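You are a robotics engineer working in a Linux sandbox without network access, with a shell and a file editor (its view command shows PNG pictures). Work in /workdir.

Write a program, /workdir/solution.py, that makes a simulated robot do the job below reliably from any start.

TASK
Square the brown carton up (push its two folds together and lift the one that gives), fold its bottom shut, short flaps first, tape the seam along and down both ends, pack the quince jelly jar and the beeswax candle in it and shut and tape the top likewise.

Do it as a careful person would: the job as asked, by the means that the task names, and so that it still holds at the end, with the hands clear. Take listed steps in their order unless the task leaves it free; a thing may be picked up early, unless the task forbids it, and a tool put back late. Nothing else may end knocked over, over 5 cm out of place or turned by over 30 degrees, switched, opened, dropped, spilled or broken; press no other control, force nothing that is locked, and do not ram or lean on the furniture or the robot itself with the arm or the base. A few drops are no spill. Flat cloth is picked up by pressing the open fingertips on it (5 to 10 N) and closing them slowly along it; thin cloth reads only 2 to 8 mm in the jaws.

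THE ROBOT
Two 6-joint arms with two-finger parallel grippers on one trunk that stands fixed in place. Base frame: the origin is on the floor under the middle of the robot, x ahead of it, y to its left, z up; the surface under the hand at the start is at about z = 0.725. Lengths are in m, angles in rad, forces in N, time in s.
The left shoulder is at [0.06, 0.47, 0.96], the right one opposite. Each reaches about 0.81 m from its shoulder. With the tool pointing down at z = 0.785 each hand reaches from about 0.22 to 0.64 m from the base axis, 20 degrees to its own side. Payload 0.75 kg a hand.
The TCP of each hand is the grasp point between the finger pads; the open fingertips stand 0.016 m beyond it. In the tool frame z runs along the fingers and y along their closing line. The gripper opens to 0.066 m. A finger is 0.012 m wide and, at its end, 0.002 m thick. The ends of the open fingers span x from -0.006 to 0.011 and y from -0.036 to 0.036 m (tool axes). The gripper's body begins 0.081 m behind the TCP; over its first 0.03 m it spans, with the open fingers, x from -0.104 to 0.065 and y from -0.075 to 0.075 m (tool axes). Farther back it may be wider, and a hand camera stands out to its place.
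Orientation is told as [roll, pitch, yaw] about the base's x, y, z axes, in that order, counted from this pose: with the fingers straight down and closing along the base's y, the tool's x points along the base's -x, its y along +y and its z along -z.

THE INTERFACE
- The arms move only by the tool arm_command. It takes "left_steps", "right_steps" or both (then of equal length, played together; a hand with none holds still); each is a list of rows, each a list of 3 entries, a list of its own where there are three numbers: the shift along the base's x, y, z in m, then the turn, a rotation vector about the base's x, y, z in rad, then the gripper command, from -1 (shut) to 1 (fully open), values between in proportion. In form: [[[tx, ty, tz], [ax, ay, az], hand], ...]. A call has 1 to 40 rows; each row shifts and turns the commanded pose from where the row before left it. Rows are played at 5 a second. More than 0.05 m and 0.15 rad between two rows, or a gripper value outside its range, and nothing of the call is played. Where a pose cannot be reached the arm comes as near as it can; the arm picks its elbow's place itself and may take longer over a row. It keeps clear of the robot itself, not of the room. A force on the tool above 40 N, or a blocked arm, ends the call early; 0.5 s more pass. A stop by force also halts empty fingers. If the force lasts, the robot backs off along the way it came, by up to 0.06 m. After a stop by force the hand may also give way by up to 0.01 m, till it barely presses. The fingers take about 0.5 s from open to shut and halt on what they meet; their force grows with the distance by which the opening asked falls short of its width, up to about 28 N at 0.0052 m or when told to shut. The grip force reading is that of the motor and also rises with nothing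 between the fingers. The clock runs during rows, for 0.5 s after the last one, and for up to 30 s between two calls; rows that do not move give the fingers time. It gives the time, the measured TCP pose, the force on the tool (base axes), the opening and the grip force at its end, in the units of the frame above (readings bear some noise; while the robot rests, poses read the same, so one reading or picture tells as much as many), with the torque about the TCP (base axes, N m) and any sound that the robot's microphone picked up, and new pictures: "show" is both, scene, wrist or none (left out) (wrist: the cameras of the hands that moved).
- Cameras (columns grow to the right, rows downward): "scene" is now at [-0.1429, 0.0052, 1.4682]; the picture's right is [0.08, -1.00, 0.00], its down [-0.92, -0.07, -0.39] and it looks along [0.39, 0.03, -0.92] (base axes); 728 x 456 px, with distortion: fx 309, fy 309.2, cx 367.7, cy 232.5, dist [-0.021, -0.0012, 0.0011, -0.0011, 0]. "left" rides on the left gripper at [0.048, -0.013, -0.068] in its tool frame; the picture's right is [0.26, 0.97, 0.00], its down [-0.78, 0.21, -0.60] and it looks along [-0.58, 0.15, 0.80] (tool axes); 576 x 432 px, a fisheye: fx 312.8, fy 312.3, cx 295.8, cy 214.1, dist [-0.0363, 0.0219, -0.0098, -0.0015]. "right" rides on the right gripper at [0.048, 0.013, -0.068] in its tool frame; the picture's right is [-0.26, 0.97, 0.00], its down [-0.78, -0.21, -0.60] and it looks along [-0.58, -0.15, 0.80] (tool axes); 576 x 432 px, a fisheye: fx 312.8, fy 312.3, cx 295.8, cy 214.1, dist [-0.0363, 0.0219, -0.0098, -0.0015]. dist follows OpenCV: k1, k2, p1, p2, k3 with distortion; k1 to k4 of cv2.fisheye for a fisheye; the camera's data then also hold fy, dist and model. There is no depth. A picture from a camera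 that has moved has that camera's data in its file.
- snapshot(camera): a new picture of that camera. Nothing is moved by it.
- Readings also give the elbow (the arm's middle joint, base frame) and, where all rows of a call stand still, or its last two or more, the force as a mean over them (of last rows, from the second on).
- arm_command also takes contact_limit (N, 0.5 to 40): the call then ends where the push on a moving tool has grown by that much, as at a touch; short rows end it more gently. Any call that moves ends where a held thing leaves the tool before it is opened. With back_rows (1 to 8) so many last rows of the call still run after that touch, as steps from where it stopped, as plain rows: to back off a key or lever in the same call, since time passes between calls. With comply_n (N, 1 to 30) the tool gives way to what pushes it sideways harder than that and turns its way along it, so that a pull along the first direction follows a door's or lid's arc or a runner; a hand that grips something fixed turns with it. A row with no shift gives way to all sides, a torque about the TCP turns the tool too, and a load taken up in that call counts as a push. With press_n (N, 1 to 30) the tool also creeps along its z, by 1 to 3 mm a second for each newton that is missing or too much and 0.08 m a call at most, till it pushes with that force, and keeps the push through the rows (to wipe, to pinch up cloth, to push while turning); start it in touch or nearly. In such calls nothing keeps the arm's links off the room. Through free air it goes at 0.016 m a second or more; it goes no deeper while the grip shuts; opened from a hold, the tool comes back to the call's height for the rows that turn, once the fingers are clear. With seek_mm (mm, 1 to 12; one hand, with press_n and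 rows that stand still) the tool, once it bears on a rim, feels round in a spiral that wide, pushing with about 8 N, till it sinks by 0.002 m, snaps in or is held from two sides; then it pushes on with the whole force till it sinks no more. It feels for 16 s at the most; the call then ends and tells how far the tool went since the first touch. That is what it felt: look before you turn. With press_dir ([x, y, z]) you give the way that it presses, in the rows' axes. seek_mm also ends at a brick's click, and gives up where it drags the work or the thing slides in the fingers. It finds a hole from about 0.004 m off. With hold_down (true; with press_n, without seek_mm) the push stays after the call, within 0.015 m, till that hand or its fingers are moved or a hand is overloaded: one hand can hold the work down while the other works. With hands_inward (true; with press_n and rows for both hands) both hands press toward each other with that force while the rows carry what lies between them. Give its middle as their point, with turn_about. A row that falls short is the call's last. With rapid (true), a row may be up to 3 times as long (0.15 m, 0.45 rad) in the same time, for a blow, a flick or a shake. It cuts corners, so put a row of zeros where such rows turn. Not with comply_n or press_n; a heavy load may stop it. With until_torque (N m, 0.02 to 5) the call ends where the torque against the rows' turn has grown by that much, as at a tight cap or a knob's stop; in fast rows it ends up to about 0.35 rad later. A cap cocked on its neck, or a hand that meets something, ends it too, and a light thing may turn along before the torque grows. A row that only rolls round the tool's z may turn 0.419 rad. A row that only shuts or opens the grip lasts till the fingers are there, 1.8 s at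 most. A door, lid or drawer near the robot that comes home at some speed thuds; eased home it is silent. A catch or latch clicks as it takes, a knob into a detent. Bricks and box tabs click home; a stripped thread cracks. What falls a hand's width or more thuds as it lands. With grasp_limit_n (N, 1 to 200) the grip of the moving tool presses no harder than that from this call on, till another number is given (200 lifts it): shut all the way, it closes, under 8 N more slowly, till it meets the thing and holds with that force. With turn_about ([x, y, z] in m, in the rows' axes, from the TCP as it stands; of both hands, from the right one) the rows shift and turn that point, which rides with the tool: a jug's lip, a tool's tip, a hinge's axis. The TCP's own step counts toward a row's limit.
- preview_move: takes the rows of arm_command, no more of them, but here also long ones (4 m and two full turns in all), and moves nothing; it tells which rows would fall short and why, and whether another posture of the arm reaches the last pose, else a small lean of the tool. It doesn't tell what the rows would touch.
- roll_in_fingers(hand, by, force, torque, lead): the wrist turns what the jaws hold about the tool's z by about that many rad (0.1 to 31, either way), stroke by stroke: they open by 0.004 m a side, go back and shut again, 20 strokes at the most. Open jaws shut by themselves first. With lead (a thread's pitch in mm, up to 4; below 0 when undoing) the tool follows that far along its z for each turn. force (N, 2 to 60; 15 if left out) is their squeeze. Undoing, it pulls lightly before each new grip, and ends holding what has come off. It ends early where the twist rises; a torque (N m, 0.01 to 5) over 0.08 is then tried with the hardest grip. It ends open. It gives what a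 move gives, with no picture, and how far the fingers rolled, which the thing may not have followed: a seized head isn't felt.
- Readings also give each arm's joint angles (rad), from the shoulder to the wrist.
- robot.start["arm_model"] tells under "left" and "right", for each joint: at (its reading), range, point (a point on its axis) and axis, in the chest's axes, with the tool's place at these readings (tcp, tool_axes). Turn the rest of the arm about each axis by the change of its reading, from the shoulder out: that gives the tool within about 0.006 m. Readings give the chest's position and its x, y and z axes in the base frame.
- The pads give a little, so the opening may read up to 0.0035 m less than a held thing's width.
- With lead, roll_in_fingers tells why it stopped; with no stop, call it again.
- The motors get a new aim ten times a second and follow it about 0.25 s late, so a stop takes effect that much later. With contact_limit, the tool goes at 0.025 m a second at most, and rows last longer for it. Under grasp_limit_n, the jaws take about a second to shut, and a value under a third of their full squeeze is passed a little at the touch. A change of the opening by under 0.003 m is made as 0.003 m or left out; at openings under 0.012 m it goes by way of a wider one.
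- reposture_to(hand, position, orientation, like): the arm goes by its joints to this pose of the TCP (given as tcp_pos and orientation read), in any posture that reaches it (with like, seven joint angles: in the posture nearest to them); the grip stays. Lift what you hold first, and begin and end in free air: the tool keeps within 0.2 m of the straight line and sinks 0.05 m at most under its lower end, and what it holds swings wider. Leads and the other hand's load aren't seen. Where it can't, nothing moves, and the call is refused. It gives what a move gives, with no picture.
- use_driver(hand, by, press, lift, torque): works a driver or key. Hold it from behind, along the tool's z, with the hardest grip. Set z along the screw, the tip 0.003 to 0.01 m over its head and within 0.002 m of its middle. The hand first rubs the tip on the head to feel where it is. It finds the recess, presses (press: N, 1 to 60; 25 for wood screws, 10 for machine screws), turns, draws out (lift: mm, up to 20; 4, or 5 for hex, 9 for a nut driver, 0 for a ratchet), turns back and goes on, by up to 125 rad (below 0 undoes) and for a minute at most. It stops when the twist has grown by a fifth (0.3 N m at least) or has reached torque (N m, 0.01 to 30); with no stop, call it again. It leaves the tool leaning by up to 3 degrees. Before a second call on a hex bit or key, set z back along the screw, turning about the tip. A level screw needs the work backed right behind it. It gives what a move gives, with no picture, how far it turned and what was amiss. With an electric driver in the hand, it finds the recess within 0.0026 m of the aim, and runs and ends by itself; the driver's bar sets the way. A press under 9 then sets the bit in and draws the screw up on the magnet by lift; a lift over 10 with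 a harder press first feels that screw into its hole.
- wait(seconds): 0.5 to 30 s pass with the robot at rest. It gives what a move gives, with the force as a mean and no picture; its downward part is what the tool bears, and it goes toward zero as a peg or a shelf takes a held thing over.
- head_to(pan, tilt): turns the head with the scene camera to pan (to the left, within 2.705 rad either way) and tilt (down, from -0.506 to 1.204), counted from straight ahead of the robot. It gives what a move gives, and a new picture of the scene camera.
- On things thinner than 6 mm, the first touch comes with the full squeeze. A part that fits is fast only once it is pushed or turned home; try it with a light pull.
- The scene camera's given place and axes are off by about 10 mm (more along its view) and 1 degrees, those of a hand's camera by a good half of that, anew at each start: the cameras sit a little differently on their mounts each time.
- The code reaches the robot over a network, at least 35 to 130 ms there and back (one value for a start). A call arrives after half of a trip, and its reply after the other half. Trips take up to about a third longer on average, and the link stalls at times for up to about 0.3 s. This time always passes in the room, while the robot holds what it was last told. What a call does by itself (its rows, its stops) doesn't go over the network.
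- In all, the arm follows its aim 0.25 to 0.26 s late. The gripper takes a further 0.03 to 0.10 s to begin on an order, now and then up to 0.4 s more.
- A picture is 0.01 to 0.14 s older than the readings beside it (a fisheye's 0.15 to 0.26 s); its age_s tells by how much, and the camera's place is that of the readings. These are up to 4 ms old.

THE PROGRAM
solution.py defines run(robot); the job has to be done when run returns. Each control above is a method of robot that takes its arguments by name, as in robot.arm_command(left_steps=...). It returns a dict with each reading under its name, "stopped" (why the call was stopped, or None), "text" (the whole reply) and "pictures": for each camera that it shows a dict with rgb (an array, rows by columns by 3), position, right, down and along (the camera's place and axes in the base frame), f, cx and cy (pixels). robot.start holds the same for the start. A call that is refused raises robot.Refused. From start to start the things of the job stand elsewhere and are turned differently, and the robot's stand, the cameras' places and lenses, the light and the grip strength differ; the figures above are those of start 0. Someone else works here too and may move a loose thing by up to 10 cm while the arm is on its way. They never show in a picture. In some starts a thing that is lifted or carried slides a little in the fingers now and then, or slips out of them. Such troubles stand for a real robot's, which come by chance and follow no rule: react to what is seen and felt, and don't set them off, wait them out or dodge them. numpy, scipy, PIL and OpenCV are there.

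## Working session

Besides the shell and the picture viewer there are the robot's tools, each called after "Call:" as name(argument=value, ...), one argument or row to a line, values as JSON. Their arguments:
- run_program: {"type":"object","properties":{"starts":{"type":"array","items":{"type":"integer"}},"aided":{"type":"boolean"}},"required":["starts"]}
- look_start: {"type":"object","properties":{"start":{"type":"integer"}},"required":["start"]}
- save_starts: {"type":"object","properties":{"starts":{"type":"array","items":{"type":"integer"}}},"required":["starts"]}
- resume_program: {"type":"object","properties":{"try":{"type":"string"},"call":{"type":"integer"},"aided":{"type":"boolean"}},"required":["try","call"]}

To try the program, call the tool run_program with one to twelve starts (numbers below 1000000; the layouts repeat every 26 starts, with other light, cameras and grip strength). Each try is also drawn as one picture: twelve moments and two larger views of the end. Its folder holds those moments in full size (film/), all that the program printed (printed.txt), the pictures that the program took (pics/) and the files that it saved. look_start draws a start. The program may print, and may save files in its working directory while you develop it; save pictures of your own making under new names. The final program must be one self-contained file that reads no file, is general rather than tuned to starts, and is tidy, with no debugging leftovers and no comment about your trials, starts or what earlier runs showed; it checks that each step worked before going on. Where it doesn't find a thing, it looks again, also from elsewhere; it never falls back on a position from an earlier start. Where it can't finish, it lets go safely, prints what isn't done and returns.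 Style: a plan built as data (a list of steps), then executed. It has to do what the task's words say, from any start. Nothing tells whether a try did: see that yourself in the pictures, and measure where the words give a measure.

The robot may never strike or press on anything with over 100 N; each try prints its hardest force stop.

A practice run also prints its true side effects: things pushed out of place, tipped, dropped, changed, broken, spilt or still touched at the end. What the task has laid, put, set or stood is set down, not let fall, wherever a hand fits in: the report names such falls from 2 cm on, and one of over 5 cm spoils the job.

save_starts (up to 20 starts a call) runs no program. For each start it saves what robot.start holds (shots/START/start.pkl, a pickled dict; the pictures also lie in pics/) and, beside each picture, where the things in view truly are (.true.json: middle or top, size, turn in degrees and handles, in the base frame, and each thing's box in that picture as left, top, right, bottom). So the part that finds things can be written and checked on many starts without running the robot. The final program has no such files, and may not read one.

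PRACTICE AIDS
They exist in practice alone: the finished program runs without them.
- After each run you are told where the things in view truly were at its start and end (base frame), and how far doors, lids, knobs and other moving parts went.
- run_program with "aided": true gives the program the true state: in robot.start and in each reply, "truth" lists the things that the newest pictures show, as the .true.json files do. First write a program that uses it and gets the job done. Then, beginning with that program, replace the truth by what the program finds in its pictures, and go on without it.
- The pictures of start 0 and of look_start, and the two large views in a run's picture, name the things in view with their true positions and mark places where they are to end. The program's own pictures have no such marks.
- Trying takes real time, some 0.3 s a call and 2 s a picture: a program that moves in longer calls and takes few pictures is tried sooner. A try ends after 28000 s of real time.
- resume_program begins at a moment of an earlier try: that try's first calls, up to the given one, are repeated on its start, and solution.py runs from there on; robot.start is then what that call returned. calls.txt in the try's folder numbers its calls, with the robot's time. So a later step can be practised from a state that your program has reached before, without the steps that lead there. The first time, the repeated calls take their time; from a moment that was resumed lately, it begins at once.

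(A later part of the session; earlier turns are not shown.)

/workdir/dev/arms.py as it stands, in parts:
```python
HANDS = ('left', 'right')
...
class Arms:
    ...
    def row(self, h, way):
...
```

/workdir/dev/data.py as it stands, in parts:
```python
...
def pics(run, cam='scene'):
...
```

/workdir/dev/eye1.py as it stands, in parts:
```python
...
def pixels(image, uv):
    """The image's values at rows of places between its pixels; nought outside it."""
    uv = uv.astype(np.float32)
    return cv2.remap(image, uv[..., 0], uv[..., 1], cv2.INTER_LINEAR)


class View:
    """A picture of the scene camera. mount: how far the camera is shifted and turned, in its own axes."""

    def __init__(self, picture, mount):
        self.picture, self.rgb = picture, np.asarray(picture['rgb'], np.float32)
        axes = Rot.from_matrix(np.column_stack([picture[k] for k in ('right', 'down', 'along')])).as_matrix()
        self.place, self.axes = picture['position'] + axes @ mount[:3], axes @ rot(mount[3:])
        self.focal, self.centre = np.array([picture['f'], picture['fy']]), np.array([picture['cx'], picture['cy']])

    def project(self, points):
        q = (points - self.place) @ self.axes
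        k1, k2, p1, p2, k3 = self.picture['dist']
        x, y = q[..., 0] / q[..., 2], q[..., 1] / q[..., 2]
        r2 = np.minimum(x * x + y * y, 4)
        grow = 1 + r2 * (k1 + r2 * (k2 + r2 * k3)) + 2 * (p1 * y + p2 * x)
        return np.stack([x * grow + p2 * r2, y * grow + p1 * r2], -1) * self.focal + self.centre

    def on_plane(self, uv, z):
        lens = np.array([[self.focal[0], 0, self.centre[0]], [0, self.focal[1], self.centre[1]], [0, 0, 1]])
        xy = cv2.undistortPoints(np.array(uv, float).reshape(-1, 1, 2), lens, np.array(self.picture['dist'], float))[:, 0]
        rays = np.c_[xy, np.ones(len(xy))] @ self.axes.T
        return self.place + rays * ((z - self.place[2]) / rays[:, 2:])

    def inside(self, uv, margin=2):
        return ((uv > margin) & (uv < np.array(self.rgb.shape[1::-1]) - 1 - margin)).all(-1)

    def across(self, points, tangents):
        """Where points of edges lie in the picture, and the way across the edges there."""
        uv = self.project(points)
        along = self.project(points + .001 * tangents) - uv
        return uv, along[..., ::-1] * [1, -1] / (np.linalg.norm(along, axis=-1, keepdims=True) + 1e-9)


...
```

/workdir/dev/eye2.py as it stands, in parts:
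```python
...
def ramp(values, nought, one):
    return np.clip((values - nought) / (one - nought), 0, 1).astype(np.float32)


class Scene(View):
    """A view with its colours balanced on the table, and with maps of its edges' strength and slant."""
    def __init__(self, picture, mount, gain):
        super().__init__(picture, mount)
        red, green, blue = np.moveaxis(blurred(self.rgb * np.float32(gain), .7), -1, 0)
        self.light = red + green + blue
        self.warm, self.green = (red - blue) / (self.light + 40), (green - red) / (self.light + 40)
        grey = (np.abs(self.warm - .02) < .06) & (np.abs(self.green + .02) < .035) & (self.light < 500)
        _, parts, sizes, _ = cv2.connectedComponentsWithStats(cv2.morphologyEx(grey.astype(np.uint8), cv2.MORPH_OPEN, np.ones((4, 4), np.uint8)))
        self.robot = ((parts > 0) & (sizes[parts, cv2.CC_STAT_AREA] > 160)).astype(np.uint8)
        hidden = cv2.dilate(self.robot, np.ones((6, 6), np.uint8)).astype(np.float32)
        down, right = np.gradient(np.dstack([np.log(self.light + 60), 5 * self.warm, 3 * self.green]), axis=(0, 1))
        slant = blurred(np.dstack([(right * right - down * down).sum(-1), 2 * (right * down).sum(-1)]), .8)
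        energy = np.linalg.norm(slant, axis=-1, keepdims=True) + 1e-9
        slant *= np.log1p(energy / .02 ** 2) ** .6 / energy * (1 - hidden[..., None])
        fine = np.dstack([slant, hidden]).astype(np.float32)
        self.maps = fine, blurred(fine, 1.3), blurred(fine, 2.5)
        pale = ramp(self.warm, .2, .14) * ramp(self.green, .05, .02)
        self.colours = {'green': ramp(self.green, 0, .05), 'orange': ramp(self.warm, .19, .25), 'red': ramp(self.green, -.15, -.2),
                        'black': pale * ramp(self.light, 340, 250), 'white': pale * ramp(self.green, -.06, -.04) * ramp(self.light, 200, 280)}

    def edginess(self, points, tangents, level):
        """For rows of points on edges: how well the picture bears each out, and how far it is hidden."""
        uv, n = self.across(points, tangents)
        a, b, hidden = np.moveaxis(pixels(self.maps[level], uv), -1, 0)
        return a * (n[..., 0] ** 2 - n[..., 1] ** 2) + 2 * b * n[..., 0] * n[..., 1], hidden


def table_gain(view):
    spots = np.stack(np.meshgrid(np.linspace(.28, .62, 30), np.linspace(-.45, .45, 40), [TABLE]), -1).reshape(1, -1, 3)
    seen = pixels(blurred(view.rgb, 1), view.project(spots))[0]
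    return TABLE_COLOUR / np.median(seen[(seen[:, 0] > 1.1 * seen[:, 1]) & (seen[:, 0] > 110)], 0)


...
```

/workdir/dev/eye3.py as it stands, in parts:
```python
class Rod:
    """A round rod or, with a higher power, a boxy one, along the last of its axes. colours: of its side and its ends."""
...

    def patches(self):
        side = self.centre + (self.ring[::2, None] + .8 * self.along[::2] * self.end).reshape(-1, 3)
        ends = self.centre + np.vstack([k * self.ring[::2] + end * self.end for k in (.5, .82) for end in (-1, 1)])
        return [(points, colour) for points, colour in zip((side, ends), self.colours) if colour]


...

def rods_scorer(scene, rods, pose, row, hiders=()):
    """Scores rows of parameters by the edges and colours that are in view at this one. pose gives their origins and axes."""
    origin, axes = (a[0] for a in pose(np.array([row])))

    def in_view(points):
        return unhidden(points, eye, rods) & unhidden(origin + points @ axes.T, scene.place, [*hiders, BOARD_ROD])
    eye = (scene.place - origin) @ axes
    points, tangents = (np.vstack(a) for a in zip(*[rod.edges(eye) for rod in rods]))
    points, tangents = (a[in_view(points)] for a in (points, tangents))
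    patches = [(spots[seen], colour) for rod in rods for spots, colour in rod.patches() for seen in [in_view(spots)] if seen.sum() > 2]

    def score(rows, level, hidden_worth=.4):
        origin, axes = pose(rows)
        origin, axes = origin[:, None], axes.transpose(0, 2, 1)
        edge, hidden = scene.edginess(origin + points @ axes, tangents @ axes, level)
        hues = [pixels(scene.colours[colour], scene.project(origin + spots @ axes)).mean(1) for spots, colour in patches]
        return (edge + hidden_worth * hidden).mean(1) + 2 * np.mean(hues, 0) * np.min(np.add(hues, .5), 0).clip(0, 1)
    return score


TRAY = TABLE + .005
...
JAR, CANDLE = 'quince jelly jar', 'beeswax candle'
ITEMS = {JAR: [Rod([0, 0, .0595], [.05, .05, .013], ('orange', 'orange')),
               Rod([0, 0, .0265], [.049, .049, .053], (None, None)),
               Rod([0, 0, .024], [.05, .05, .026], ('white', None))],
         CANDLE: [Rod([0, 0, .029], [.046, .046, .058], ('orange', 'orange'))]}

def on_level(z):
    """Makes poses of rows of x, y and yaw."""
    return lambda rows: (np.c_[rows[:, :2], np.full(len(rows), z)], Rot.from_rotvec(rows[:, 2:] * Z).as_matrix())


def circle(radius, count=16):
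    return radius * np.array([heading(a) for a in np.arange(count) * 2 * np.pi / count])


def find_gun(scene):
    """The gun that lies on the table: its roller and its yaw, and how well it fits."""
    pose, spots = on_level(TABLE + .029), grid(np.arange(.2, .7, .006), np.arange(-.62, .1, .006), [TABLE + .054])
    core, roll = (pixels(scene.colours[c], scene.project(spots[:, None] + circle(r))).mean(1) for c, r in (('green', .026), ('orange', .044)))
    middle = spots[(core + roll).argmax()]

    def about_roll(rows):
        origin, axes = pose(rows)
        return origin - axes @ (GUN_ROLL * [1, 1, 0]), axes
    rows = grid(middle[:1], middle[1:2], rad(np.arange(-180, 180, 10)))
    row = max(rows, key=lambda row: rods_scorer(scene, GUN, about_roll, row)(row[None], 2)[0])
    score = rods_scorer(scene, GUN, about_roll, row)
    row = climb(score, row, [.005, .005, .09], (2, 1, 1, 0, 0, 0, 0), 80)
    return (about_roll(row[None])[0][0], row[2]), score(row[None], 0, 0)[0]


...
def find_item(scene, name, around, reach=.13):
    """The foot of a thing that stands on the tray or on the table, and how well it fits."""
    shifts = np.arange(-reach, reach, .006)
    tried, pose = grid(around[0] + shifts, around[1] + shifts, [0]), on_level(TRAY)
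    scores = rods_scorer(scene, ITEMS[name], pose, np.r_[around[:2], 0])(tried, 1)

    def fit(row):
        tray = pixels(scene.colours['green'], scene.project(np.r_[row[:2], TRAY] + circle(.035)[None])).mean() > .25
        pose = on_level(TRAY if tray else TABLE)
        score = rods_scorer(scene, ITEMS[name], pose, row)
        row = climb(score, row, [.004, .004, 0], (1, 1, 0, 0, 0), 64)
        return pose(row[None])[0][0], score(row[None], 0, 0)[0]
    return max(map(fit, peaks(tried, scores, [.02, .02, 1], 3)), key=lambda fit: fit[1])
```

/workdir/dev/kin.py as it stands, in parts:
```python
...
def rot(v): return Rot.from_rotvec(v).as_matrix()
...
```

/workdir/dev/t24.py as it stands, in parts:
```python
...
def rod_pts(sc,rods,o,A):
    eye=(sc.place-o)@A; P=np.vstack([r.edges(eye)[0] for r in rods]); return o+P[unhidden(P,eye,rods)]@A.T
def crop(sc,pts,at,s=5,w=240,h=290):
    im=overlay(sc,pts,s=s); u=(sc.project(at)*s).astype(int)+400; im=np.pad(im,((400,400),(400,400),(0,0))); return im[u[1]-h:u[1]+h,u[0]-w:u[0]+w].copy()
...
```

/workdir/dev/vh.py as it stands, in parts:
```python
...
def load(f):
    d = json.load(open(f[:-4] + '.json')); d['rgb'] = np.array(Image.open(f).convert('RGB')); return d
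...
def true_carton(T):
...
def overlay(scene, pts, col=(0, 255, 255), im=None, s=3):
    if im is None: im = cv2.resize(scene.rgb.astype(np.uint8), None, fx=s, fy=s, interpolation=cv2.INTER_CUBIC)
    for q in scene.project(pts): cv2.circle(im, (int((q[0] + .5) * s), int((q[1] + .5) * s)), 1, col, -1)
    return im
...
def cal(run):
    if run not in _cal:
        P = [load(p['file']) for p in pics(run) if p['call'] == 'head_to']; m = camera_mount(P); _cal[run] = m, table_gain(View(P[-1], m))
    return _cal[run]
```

View /workdir/v/a.png

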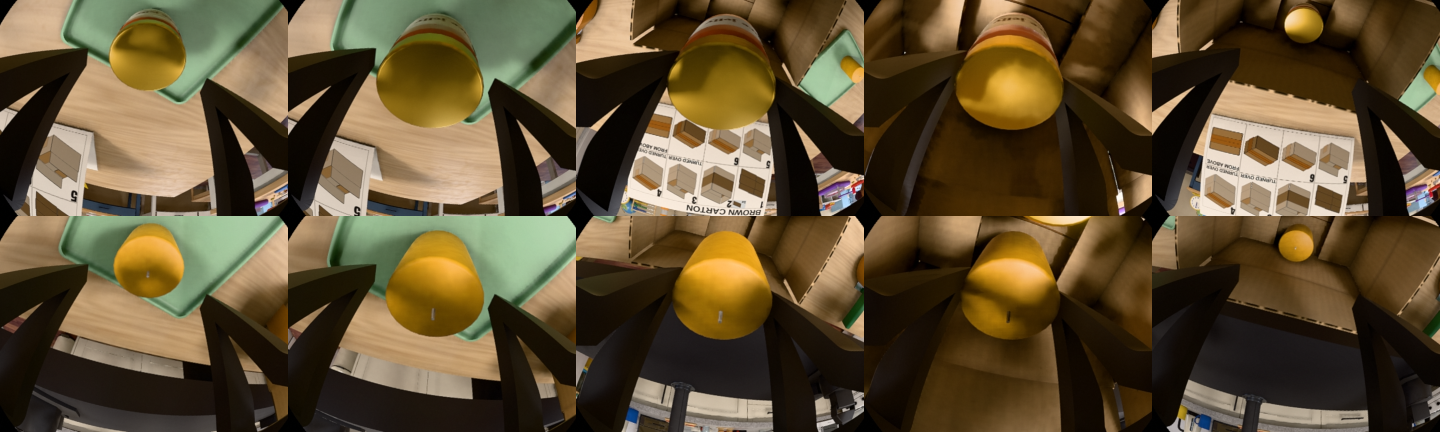

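```bash
cd /workdir/dev; python3 - <<'E'
s=open('eye1.py').read()
a=s.index('class View:'); b=s.index('    def on_plane')
s=s[:a]+'''class View:
    """A picture with its camera. mount: how far the camera is shifted and turned, in its own axes."""

    def __init__(self, picture, mount):
        self.fisheye, self.dist = picture.get('model') == 'fisheye', np.array(picture['dist'], float)
        scale = 1 / 3 if self.fisheye else 1
        self.rgb = cv2.resize(np.asarray(picture['rgb'], np.float32), None, fx=scale, fy=scale, interpolation=cv2.INTER_AREA)
        axes = Rot.from_matrix(np.column_stack([picture[k] for k in ('right', 'down', 'along')])).as_matrix()
        self.place, self.axes = picture['position'] + axes @ mount[:3], axes @ rot(mount[3:])
        self.focal = scale * np.array([picture['f'], picture['fy']])
        self.centre = scale * (np.array([picture['cx'], picture['cy']]) + .5) - .5

    def project(self, points):
        q = (points - self.place) @ self.axes
        if self.fisheye:
            aside = np.hypot(q[..., :1], q[..., 1:2]) + 1e-9
            angle = np.minimum(np.arctan2(aside, q[..., 2:]), 1.4)
            return q[..., :2] / aside * angle * np.polyval([*self.dist[::-1], 1], angle ** 2) * self.focal + self.centre
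        k1, k2, p1, p2, k3 = self.dist
        x, y = q[..., 0] / q[..., 2], q[..., 1] / q[..., 2]
        r2 = np.minimum(x * x + y * y, 4)
        grow = 1 + r2 * (k1 + r2 * (k2 + r2 * k3)) + 2 * (p1 * y + p2 * x)
        return np.stack([x * grow + p2 * r2, y * grow + p1 * r2], -1) * self.focal + self.centre

'''+s[s.index('    def inside'):]
open('eye1.py','w').write(s)
s=open('eye2.py').read()
a=s.index("        pale = ramp"); b=s.index("\n    def edginess")
s=s[:a]+"""        self.colours = {'green': ramp(self.green, 0, .05), 'orange': ramp(self.warm, .19, .25), 'pale': ramp(self.warm, .36, .26),
                        'black': ramp(self.warm, .2, .14) * ramp(self.green, .05, .02) * ramp(self.light, 340, 250),
                        'white': ramp(self.warm, .1, .07) * ramp(self.green, .02, 0) * ramp(self.light, 450, 520)}

    def hue(self, colour, points):
        \"\"\"For rows of points: what share of them has this colour.\"\"\"
        return pixels(self.colours[colour], self.project(points)).mean(-1)
"""+s[b:]
open('eye2.py','w').write(s)
s=open('eye3.py').read()
s=s.replace("def rods_scorer(scene, rods, pose, row, hiders=()):","def rods_scorer(scene, rods, pose, row, hiders=(), strict=False):")
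s=s.replace('''pose gives their origins and axes."""''','''pose gives their origins and axes.
    If strict, no colour may be wanting."""''')
a=s.index("        hues = [pixels"); b=s.index("    return score")
s=s[:a]+"""        hues = np.array([scene.hue(colour, origin + spots @ axes) for spots, colour in patches])
        return ((edge + hidden_worth * hidden).mean(1) + 1.5 * hues.mean(0)) * (ramp(hues.min(0), 0, .6) if strict else 1)
"""+s[b:]
s=s.replace("""               Rod([0, 0, .0265], [.049, .049, .053], (None, None)),
               Rod([0, 0, .024], [.05, .05, .026], ('white', None))],
         CANDLE: [Rod([0, 0, .029], [.046, .046, .058], ('orange', 'orange'))]}""","""               Rod([0, 0, .0265], [.049, .049, .053], (None, None)),
               Rod([0, 0, .024], [.05, .05, .026], ('pale', None))],
         CANDLE: [Rod([0, 0, .0275], [.046, .046, .055], ('orange', 'orange'))]}""")
s=s.replace("(pixels(scene.colours[c], scene.project(spots[:, None] + circle(r))).mean(1) for c, r in","(scene.hue(c, spots[:, None] + circle(r)) for c, r in")
s=s.replace("pixels(scene.colours['green'], scene.project(np.r_[row[:2], TRAY] + circle(.035)[None])).mean() > .25","scene.hue('green', np.r_[row[:2], TRAY] + circle(.035)[None])[0] > .25")
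s=s.replace("ITEMS[name], pose, np.r_[around[:2], 0])","ITEMS[name], pose, np.r_[around[:2], 0], strict=True)").replace("ITEMS[name], pose, row)","ITEMS[name], pose, row, strict=True)")
s=s.replace("""    def patches(self):
        side = self.centre + (self.ring[::2, None] + .8 * self.along[::2] * self.end).reshape(-1, 3)
        ends = self.centre + np.vstack([k * self.ring[::2] + end * self.end for k in (.5, .82) for end in (-1, 1)])
        return [(points, colour) for points, colour in zip((side, ends), self.colours) if colour]
""","""    def patches(self):
        sides = [(self.ring[::2, None] + half * self.end).reshape(-1, 3) for half in np.array_split(.8 * self.along, 2)]
        ends = np.vstack([k * self.ring[::2] + end * self.end for k in (.5, .82) for end in (-1, 1)])
        return [(self.centre + points, self.colours[i // 2]) for i, points in enumerate(sides + [ends]) if self.colours[i // 2]]
""")
open('eye3.py','w').write(s)
E
cat > t27.py <<'E'
from t24 import *
P=[p for p in pics('078_start7','left') if p['step']=='pack']; ims=[]
for i,p in enumerate(P):
    pic=load(p['file'])
    if i in(0,5): g=table_gain(View(pic,np.zeros(6))); print(g)
    if i%5 in (1,2): continue
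    sc=Scene(pic,np.zeros(6),g); tcp=np.array(p['last']['left_tcp_pos']); nm=list(ITEMS)[i//5]
    for n in ITEMS:
        f,q=find_item(sc,n,tcp,.06)
        print(i,n[:6],f,q.round(2),p['truth'].get(n,{}).get('centre'),tcp)
        if n==nm: ims.append(overlay(sc,rod_pts(sc,ITEMS[n],f,np.eye(3)),s=2))
Image.fromarray(np.vstack([np.hstack(ims[:3]),np.hstack(ims[3:])])).save('/workdir/v/a.png')
E
python3 t27.py;  python3 t26.py 078_start7 078_start15 075_start2 075_start4 075_start9 074_start12 | awk '/^absent/{if($NF>m)m=$NF; next}{print}END{print "absent max",m}'
```

```text
[1.18  1.191 1.212]
0 quince [0.416 0.29  0.73 ] 4.09 [0.427, 0.295, 0.763] [0.426 0.294 0.828]
0 beeswa [0.424 0.285 0.73 ] 3.08 [0.341, 0.32, 0.76] [0.426 0.294 0.828]
3 quince [ 0.348 -0.003  0.725] 3.57 [0.36, 0.001, 0.762] [ 0.359 -0.001  0.793]
3 beeswa [0.358 0.007 0.725] 3.2 [0.341, 0.32, 0.76] [ 0.359 -0.001  0.793]
4 quince [ 0.348 -0.001  0.725] 3.74 [0.359, 0.003, 0.762] [ 0.357 -0.002  0.94 ]
4 beeswa [ 0.349 -0.004  0.725] 3.42 [0.341, 0.32, 0.76] [ 0.357 -0.002  0.94 ]
[1.362 1.388 1.645]
5 quince [0.359 0.32  0.73 ] 2.36 [0.359, 0.003, 0.762] [0.342 0.319 0.824]
5 beeswa [0.354 0.323 0.73 ] 4.27 [0.341, 0.32, 0.76] [0.342 0.319 0.824]
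8 quince [0.313 0.009 0.725] 3.39 [0.359, 0.003, 0.762] [0.299 0.001 0.814]
8 beeswa [0.306 0.001 0.725] 3.02 [0.299, 0.002, 0.786] [0.299 0.001 0.814]
9 quince [0.304 0.005 0.725] 4.09 [0.359, 0.003, 0.762] [ 0.304 -0.005  0.937]
9 beeswa [0.3   0.004 0.725] 4.11 [0.287, 0.001, 0.76] [ 0.304 -0.005  0.937]
quince jelly jar 078_start7 157 stand [-8.2 -4.   3.2  0.1]
HELD 242 far_ [ 0 -1  0] [-1  0  1] [ 0 -5  3] [-5  6  1] [-205   34  -16] [2.54 0.26]
HELD 249 far_ [ 1  0 -1] [1 0 1] [-4 -4  2] [-3  7  7] [-208   34  -15] [2.66 0.24]
HELD 258 seam [1 1 1] [1 0 2] [-5 -5  1] [-5  6  3] [-209   33  -17] [2.71 0.26]
HELD 262 seam [0 2 2] [0 0 3] [-6 -5  2] [-4  6  3] [-208   33  -18] [2.56 0.26]
HELD 273 seam [-1  1  3] [-1  1  3] [-4 -1  3] [-3  7  2] [-207   33  -18] [2.43 0.26]
HELD 279 seam [0 1 3] [0 0 3] [-5 -2  2] [-3  6  2] [-207   33  -18] [2.35 0.26]
HELD 290 seam [3 1 1] [3 0 2] [-3  0 -4] [-3  6  0] [-211   33  -16] [2.38 0.25]
quince jelly jar 078_start7 290 tape_seam [-100.    13.6    2.9    0.1]
HELD 297 seam [4 3 2] [4 1 1] [-2  4 -5] [-1  6  3] [-211   33  -17] [2.39 0.25]
quince jelly jar 078_start7 297 tape_seam [-99.9  13.7   2.9   0.1]
HELD 309 near [3 2 0] [4 0 1] [-5  3 -5] [-1  5  0] [-213   33  -16] [2.56 0.26]
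beeswax candle 078_start7 309 tape_near_end [107.1 -13.6   2.9   0. ]
HELD 316 near [-6 -3 -6] [-7  3  3] [  0 -11  11] [ 1 -1 -1] [-205   35  -12] [2.25 0.25]
beeswax candle 078_start7 316 tape_near_end [106.9 -13.7   2.9   0. ]
HELD 327 near [-3 -2  5] [-4 -1  7] [-4  6  4] [ 7  1 -3] [-206   33  -21] [1.79 0.26]
quince jelly jar 078_start7 344 straighten [-100.2   13.6    2.9    0.1]
quince jelly jar 078_start7 363 lay_down [ 8.9 24.9  0.8  0.1]
beeswax candle 078_start7 363 lay_down [ 62.6 -14.    0.2   0. ]
quince jelly jar 078_start7 383 pack [-100.5   12.3    2.8    0.1]
GUN 078_start7 389 pack [-102.2   13.6  -30.     1.     0.9]
beeswax candle 078_start7 389 pack [107.  -13.6   2.8   0. ]
HELD 521 far_ [1 0 1] [0 1 1] [ 0 -1  1] [-4  7  2] [-204   33  -15] [2.51 0.26]
HELD 527 far_ [ 2  1 -1] [2 0 1] [-4 -5  1] [-4  7  7] [-207   34  -14] [2.67 0.25]
HELD 538 seam [1 2 1] [1 0 1] [-6 -2  2] [-3  7  2] [-207   33  -15] [2.63 0.26]
HELD 542 seam [1 1 1] [1 0 2] [-6 -2  1] [-3  6  2] [-207   33  -16] [2.36 0.26]
HELD 551 seam [0 2 0] [0 1 1] [-6 -3  2] [-4  6  2] [-206   32  -15] [2.18 0.26]
HELD 554 seam [-1  2  2] [-1  0  0] [-7  0  3] [-5  6  1] [-205   33  -16] [2.25 0.26]
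HELD 565 seam [5 2 2] [4 0 0] [-3  6 -6] [-2  7  0] [-211   33  -15] [2.48 0.26]
HELD 571 seam [2 3 2] [3 0 0] [-6  5 -6] [-2  6  0] [-209   33  -16] [2.48 0.26]
HELD 578 seam [7 4 1] [ 6  0 -1] [-3  6 -9] [-2  7 -1] [-212   31  -15] [2.43 0.27]
HELD 586 seam [2 1 1] [1 0 0] [-4  5 -4] [0 6 6] [-207   34  -15] [2.25 0.26]
HELD 599 near [ 4  1 -1] [ 5  1 -1] [-2  6 -4] [0 6 1] [-211   32  -14] [2.55 0.26]
HELD 605 near [1 1 0] [1 0 0] [-5  6 -3] [ 1  6 -5] [-209   32  -15] [2.51 0.26]
HELD 614 near [-5  3 -2] [-6  3 -3] [-2 11  7] [ 0  2 -4] [-202   31  -13] [1.41 0.26]
quince jelly jar 078_start15 125 stand [-112.9  -30.5    2.8    0.1]
quince jelly jar 078_start15 192 take_gun [-113.2  -23.4    2.7    0.1]
quince jelly jar 078_start15 194 take_gun [-113.4  -23.4    2.8    0.1]
quince jelly jar 078_start15 196 take_gun [-113.4  -23.2    2.7    0.1]
quince jelly jar 078_start15 207 take_gun [-113.   -23.1    2.7    0.1]
quince jelly jar 078_start15 213 ? [-112.5  -30.1    2.8    0.1]
GUN 074_start12 089 stand [-25.6 351.2 -33.    1.    0.9]
beeswax candle 074_start12 089 stand [115.9  -1.1   0.9   0. ]
gun 43 [-0.04  0.11  0.51  3.83  0.87] [15.89 53.    6.73  0.65  0.02] [-102.15   -3.58  -33.05    1.03    0.83]
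quince jelly jar 46 [-3.59 -1.83  3.58  0.1 ] [43.39 10.49  0.57  0.  ] [-113.42  -30.45    0.85    0.1 ]
beeswax candle 51 [-0.26 -0.18  3.97  0.04] [30.34  3.91  0.71  0.  ] [ -0.91 -13.96   0.16   0.04]
absent max 3.5
```

View /workdir/v/a.png

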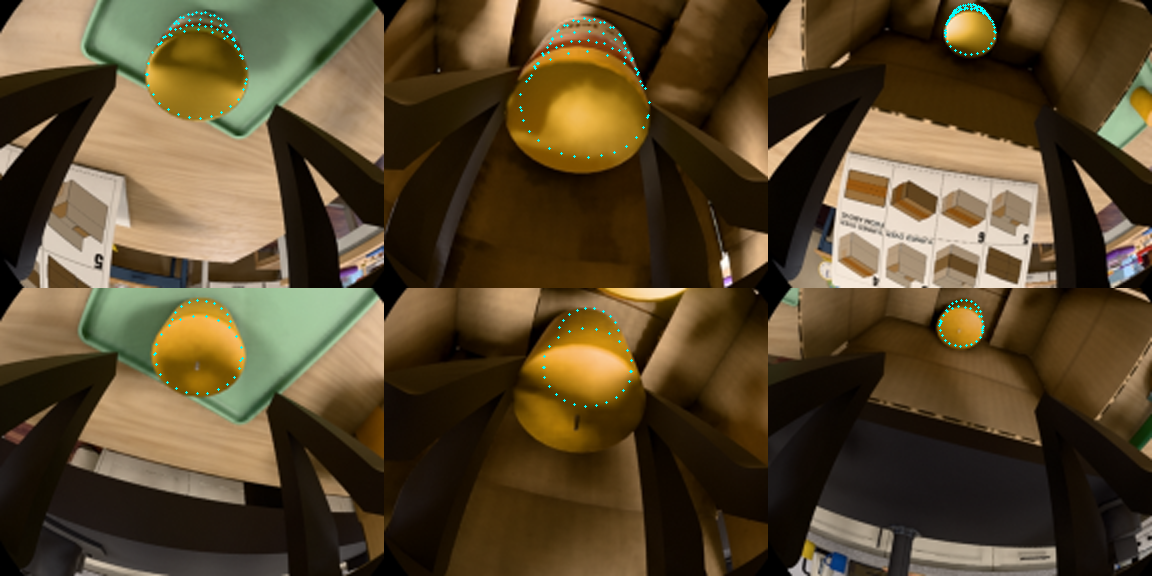

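```bash
cd /workdir/dev; sed -i "s/'pale': ramp(self.warm, .36, .26),/'pale': ramp(self.warm, .36, .26) * ramp(self.green, .04, .01),/" eye2.py; cat > t27.py <<'E'
from t24 import *
D=[]
for run in ('078_start7','078_start15','075_start2','075_start4','075_start9','074_start12'):
    m,g=cal(run)
    for p in [p for p in pics(run) if p['call']=='head_to' and 'quince jelly jar' in p['truth']][-2:]:
        D.append((Scene(load(p['file']),m,g),np.array(p['truth']['quince jelly jar']['centre'])))
def jar(v): return [Rod([0,0,v[0]],[v[1],v[1],v[2]],('orange','orange')),Rod([0,0,.0265],[v[3],v[3],.053],(None,None)),Rod([0,0,v[4]],[v[3]+.001,v[3]+.001,v[5]],('pale',None))]
def total(V): return np.mean([rods_scorer(sc,jar(V),on_level(.73),np.r_[c[0]-.0008,c[1],0],strict=True)(np.r_[c[0]-.0008,c[1],0][None],0)[0] for sc,c in D])
V=np.array([.0595,.05,.013,.049,.024,.026]); best=total(V); print(best)
for it in range(3):
    for i in range(len(V)):
        for s in (1,-1):
            while True:
                W=V.copy(); W[i]+=s*.001; t=total(W)
                if t>best: V,best=W,t
                else: break
print(best,V.round(4).tolist())
run='078_start7'; m,g=cal(run); ims=[]
for p in pics(run):
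    if p['step'] in ('tape_near_end','look','straighten','hold_shut') and max(np.linalg.norm(p['last'][h+'_ft_force']) for h in HANDS)<6 or p['file'][-13:-10] in ('327','614'):
        c=true_carton(p['truth']); sc=Scene(load(p['file']),m,g); M=np.dstack([sc.light/1000,sc.warm,sc.green]).astype(np.float32)
        top=[c.top+a*c.u+.002*Z for a in (-.08,0,.08)]+[c.top-.1035*c.u-z*Z for z in (.008,.025,.042)]
        f=lambda d: pixels(M,sc.project(np.array(top)+d*c.d)[None])[0].round(2)
        print(p['file'][-13:-10],p['step'],'\n  on',*f(.012),'\n off',*f(.042)); ims.append(crop(sc,np.array(top),c.c,4,200,200))
Image.fromarray(np.hstack(ims[-4:])).save('/workdir/v/a.png')
E
python3 t27.py; cat > t28.py <<'E'
import pickle,glob,numpy as np
for d in sorted(glob.glob('/workdir/runs/*_start*')):
    try: L=pickle.load(open(d+'/log.pkl','rb'))
    except Exception: continue
    prev={}; last=None; dmin={}
    for n,kw,r in L:
        if 'left_tcp_pos' in r:
            last=r
            for k,c in prev.items(): dmin[k]=min([dmin.get(k,9)]+[np.linalg.norm(np.array(r[h+'_tcp_pos'])-c) for h in('left','right')])
        for t in r.get('truth') or []:
            k=t['name']
            if k in('brown carton','green tape gun','quince jelly jar','beeswax candle','gift tray'):
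                c=np.array(t['centre'])
                if k in prev and np.linalg.norm(c-prev[k])>.008 and abs(c[2]-prev[k][2])<.002 and dmin.get(k,9)>(.19 if 'carton' in k else .13 if 'gun' in k else .06): print(d[-12:],k,prev[k],c,last['clock'],round(dmin.get(k,9),2))
                prev[k]=c; dmin[k]=min(np.linalg.norm(np.array(last[h+'_tcp_pos'])-c) for h in('left','right'))
E
python3 t28.py | head -20
```

```text
2.8029989230863195
3.8006611444879606 [0.0535, 0.046, 0.024, 0.047, 0.028, 0.027]
327 tape_near_end 
  on [ 0.46  0.38 -0.17] [ 0.47  0.38 -0.17] [ 0.47  0.39 -0.17] [ 0.19  0.51 -0.22] [ 0.19  0.5  -0.2 ] [ 0.19  0.49 -0.2 ] 
 off [ 0.55  0.17 -0.08] [ 0.56  0.17 -0.08] [ 0.57  0.17 -0.08] [ 0.19  0.34 -0.14] [ 0.18  0.34 -0.14] [ 0.19  0.35 -0.14]
344 straighten 
  on [ 0.09  0.1  -0.05] [ 0.23  0.18 -0.09] [ 0.31  0.46 -0.19] [ 0.05  0.26 -0.11] [ 0.08  0.18 -0.08] [ 0.1   0.08 -0.04] 
 off [ 0.19  0.02 -0.02] [ 0.19  0.03 -0.02] [ 0.41  0.19 -0.09] [ 0.02  0.12 -0.06] [ 0.05  0.23 -0.11] [ 0.06  0.25 -0.11]
356 straighten 
  on [ 0.42  0.43 -0.19] [ 0.41  0.43 -0.18] [ 0.24  0.49 -0.2 ] [ 0.14  0.38 -0.18] [ 0.26  0.41 -0.17] [ 0.16  0.39 -0.17] 
 off [ 0.54  0.17 -0.08] [ 0.52  0.17 -0.08] [ 0.09  0.22 -0.12] [ 0.41  0.15 -0.07] [ 0.27  0.34 -0.15] [ 0.34  0.37 -0.16]
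360 straighten 
  on [ 0.44  0.43 -0.18] [ 0.45  0.42 -0.18] [ 0.47  0.39 -0.17] [ 0.44  0.32 -0.14] [ 0.45  0.37 -0.16] [ 0.44  0.23 -0.1 ] 
 off [ 0.54  0.17 -0.08] [ 0.56  0.17 -0.08] [ 0.57  0.17 -0.08] [ 0.43  0.14 -0.07] [ 0.4   0.36 -0.16] [ 0.43  0.4  -0.17]
614 tape_near_end 
  on [ 0.45  0.39 -0.17] [ 0.46  0.39 -0.17] [0.12 0.14 0.14] [ 0.21  0.51 -0.22] [ 0.19  0.49 -0.21] [ 0.19  0.5  -0.21] 
 off [ 0.55  0.17 -0.08] [ 0.58  0.17 -0.08] [ 0.57  0.15 -0.07] [ 0.2   0.33 -0.13] [ 0.2   0.35 -0.14] [ 0.19  0.36 -0.14]
633 look 
  on [ 0.45  0.39 -0.17] [ 0.46  0.39 -0.17] [ 0.47  0.39 -0.17] [ 0.21  0.51 -0.22] [ 0.2   0.5  -0.21] [ 0.19  0.5  -0.21] 
 off [ 0.55  0.17 -0.08] [ 0.58  0.17 -0.08] [ 0.57  0.17 -0.08] [ 0.21  0.33 -0.14] [ 0.2   0.35 -0.14] [ 0.2   0.35 -0.14]
s/011_start1 brown carton [0.388 0.061 0.727] [0.373 0.064 0.727] 23.2 0.42
s/013_start5 green tape gun [ 0.477 -0.263  0.884] [ 0.448 -0.262  0.885] 39.2 0.14
s/013_start5 green tape gun [ 0.448 -0.262  0.885] [ 0.419 -0.262  0.885] 40.8 0.14
s/013_start5 green tape gun [ 0.411 -0.265  0.902] [ 0.442 -0.264  0.902] 44.4 0.14
s/055_start1 brown carton [0.323 0.008 0.841] [0.298 0.032 0.841] 299.0 0.25
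s/055_start1 brown carton [0.298 0.032 0.841] [0.27  0.067 0.841] 305.5 0.24
s/061_start0 brown carton [0.429 0.02  0.727] [0.451 0.021 0.727] 77.8 0.2
s/061_start0 brown carton [0.451 0.021 0.727] [0.463 0.017 0.727] 87.4 0.19
s/070_start0 beeswax candle [0.306 0.016 0.759] [ 0.41  -0.064  0.759] 575.8 0.07
s/074_start4 quince jelly jar [0.434 0.303 0.763] [0.439 0.347 0.763] 233.1 0.13
s/074_start4 beeswax candle [0.344 0.308 0.76 ] [0.349 0.348 0.76 ] 233.1 0.14
s/074_start4 gift tray [0.389 0.306 0.732] [0.395 0.366 0.732] 233.1 0.13
s/074_start4 quince jelly jar [0.439 0.347 0.763] [0.441 0.362 0.763] 237.6 0.18
s/074_start4 beeswax candle [0.349 0.348 0.76 ] [0.35  0.361 0.76 ] 237.6 0.18
s/074_start4 gift tray [0.395 0.366 0.732] [0.396 0.382 0.732] 237.6 0.2
s/078_start7 beeswax candle [0.291 0.    0.76 ] [ 0.4   -0.083  0.759] 668.6 0.08
```

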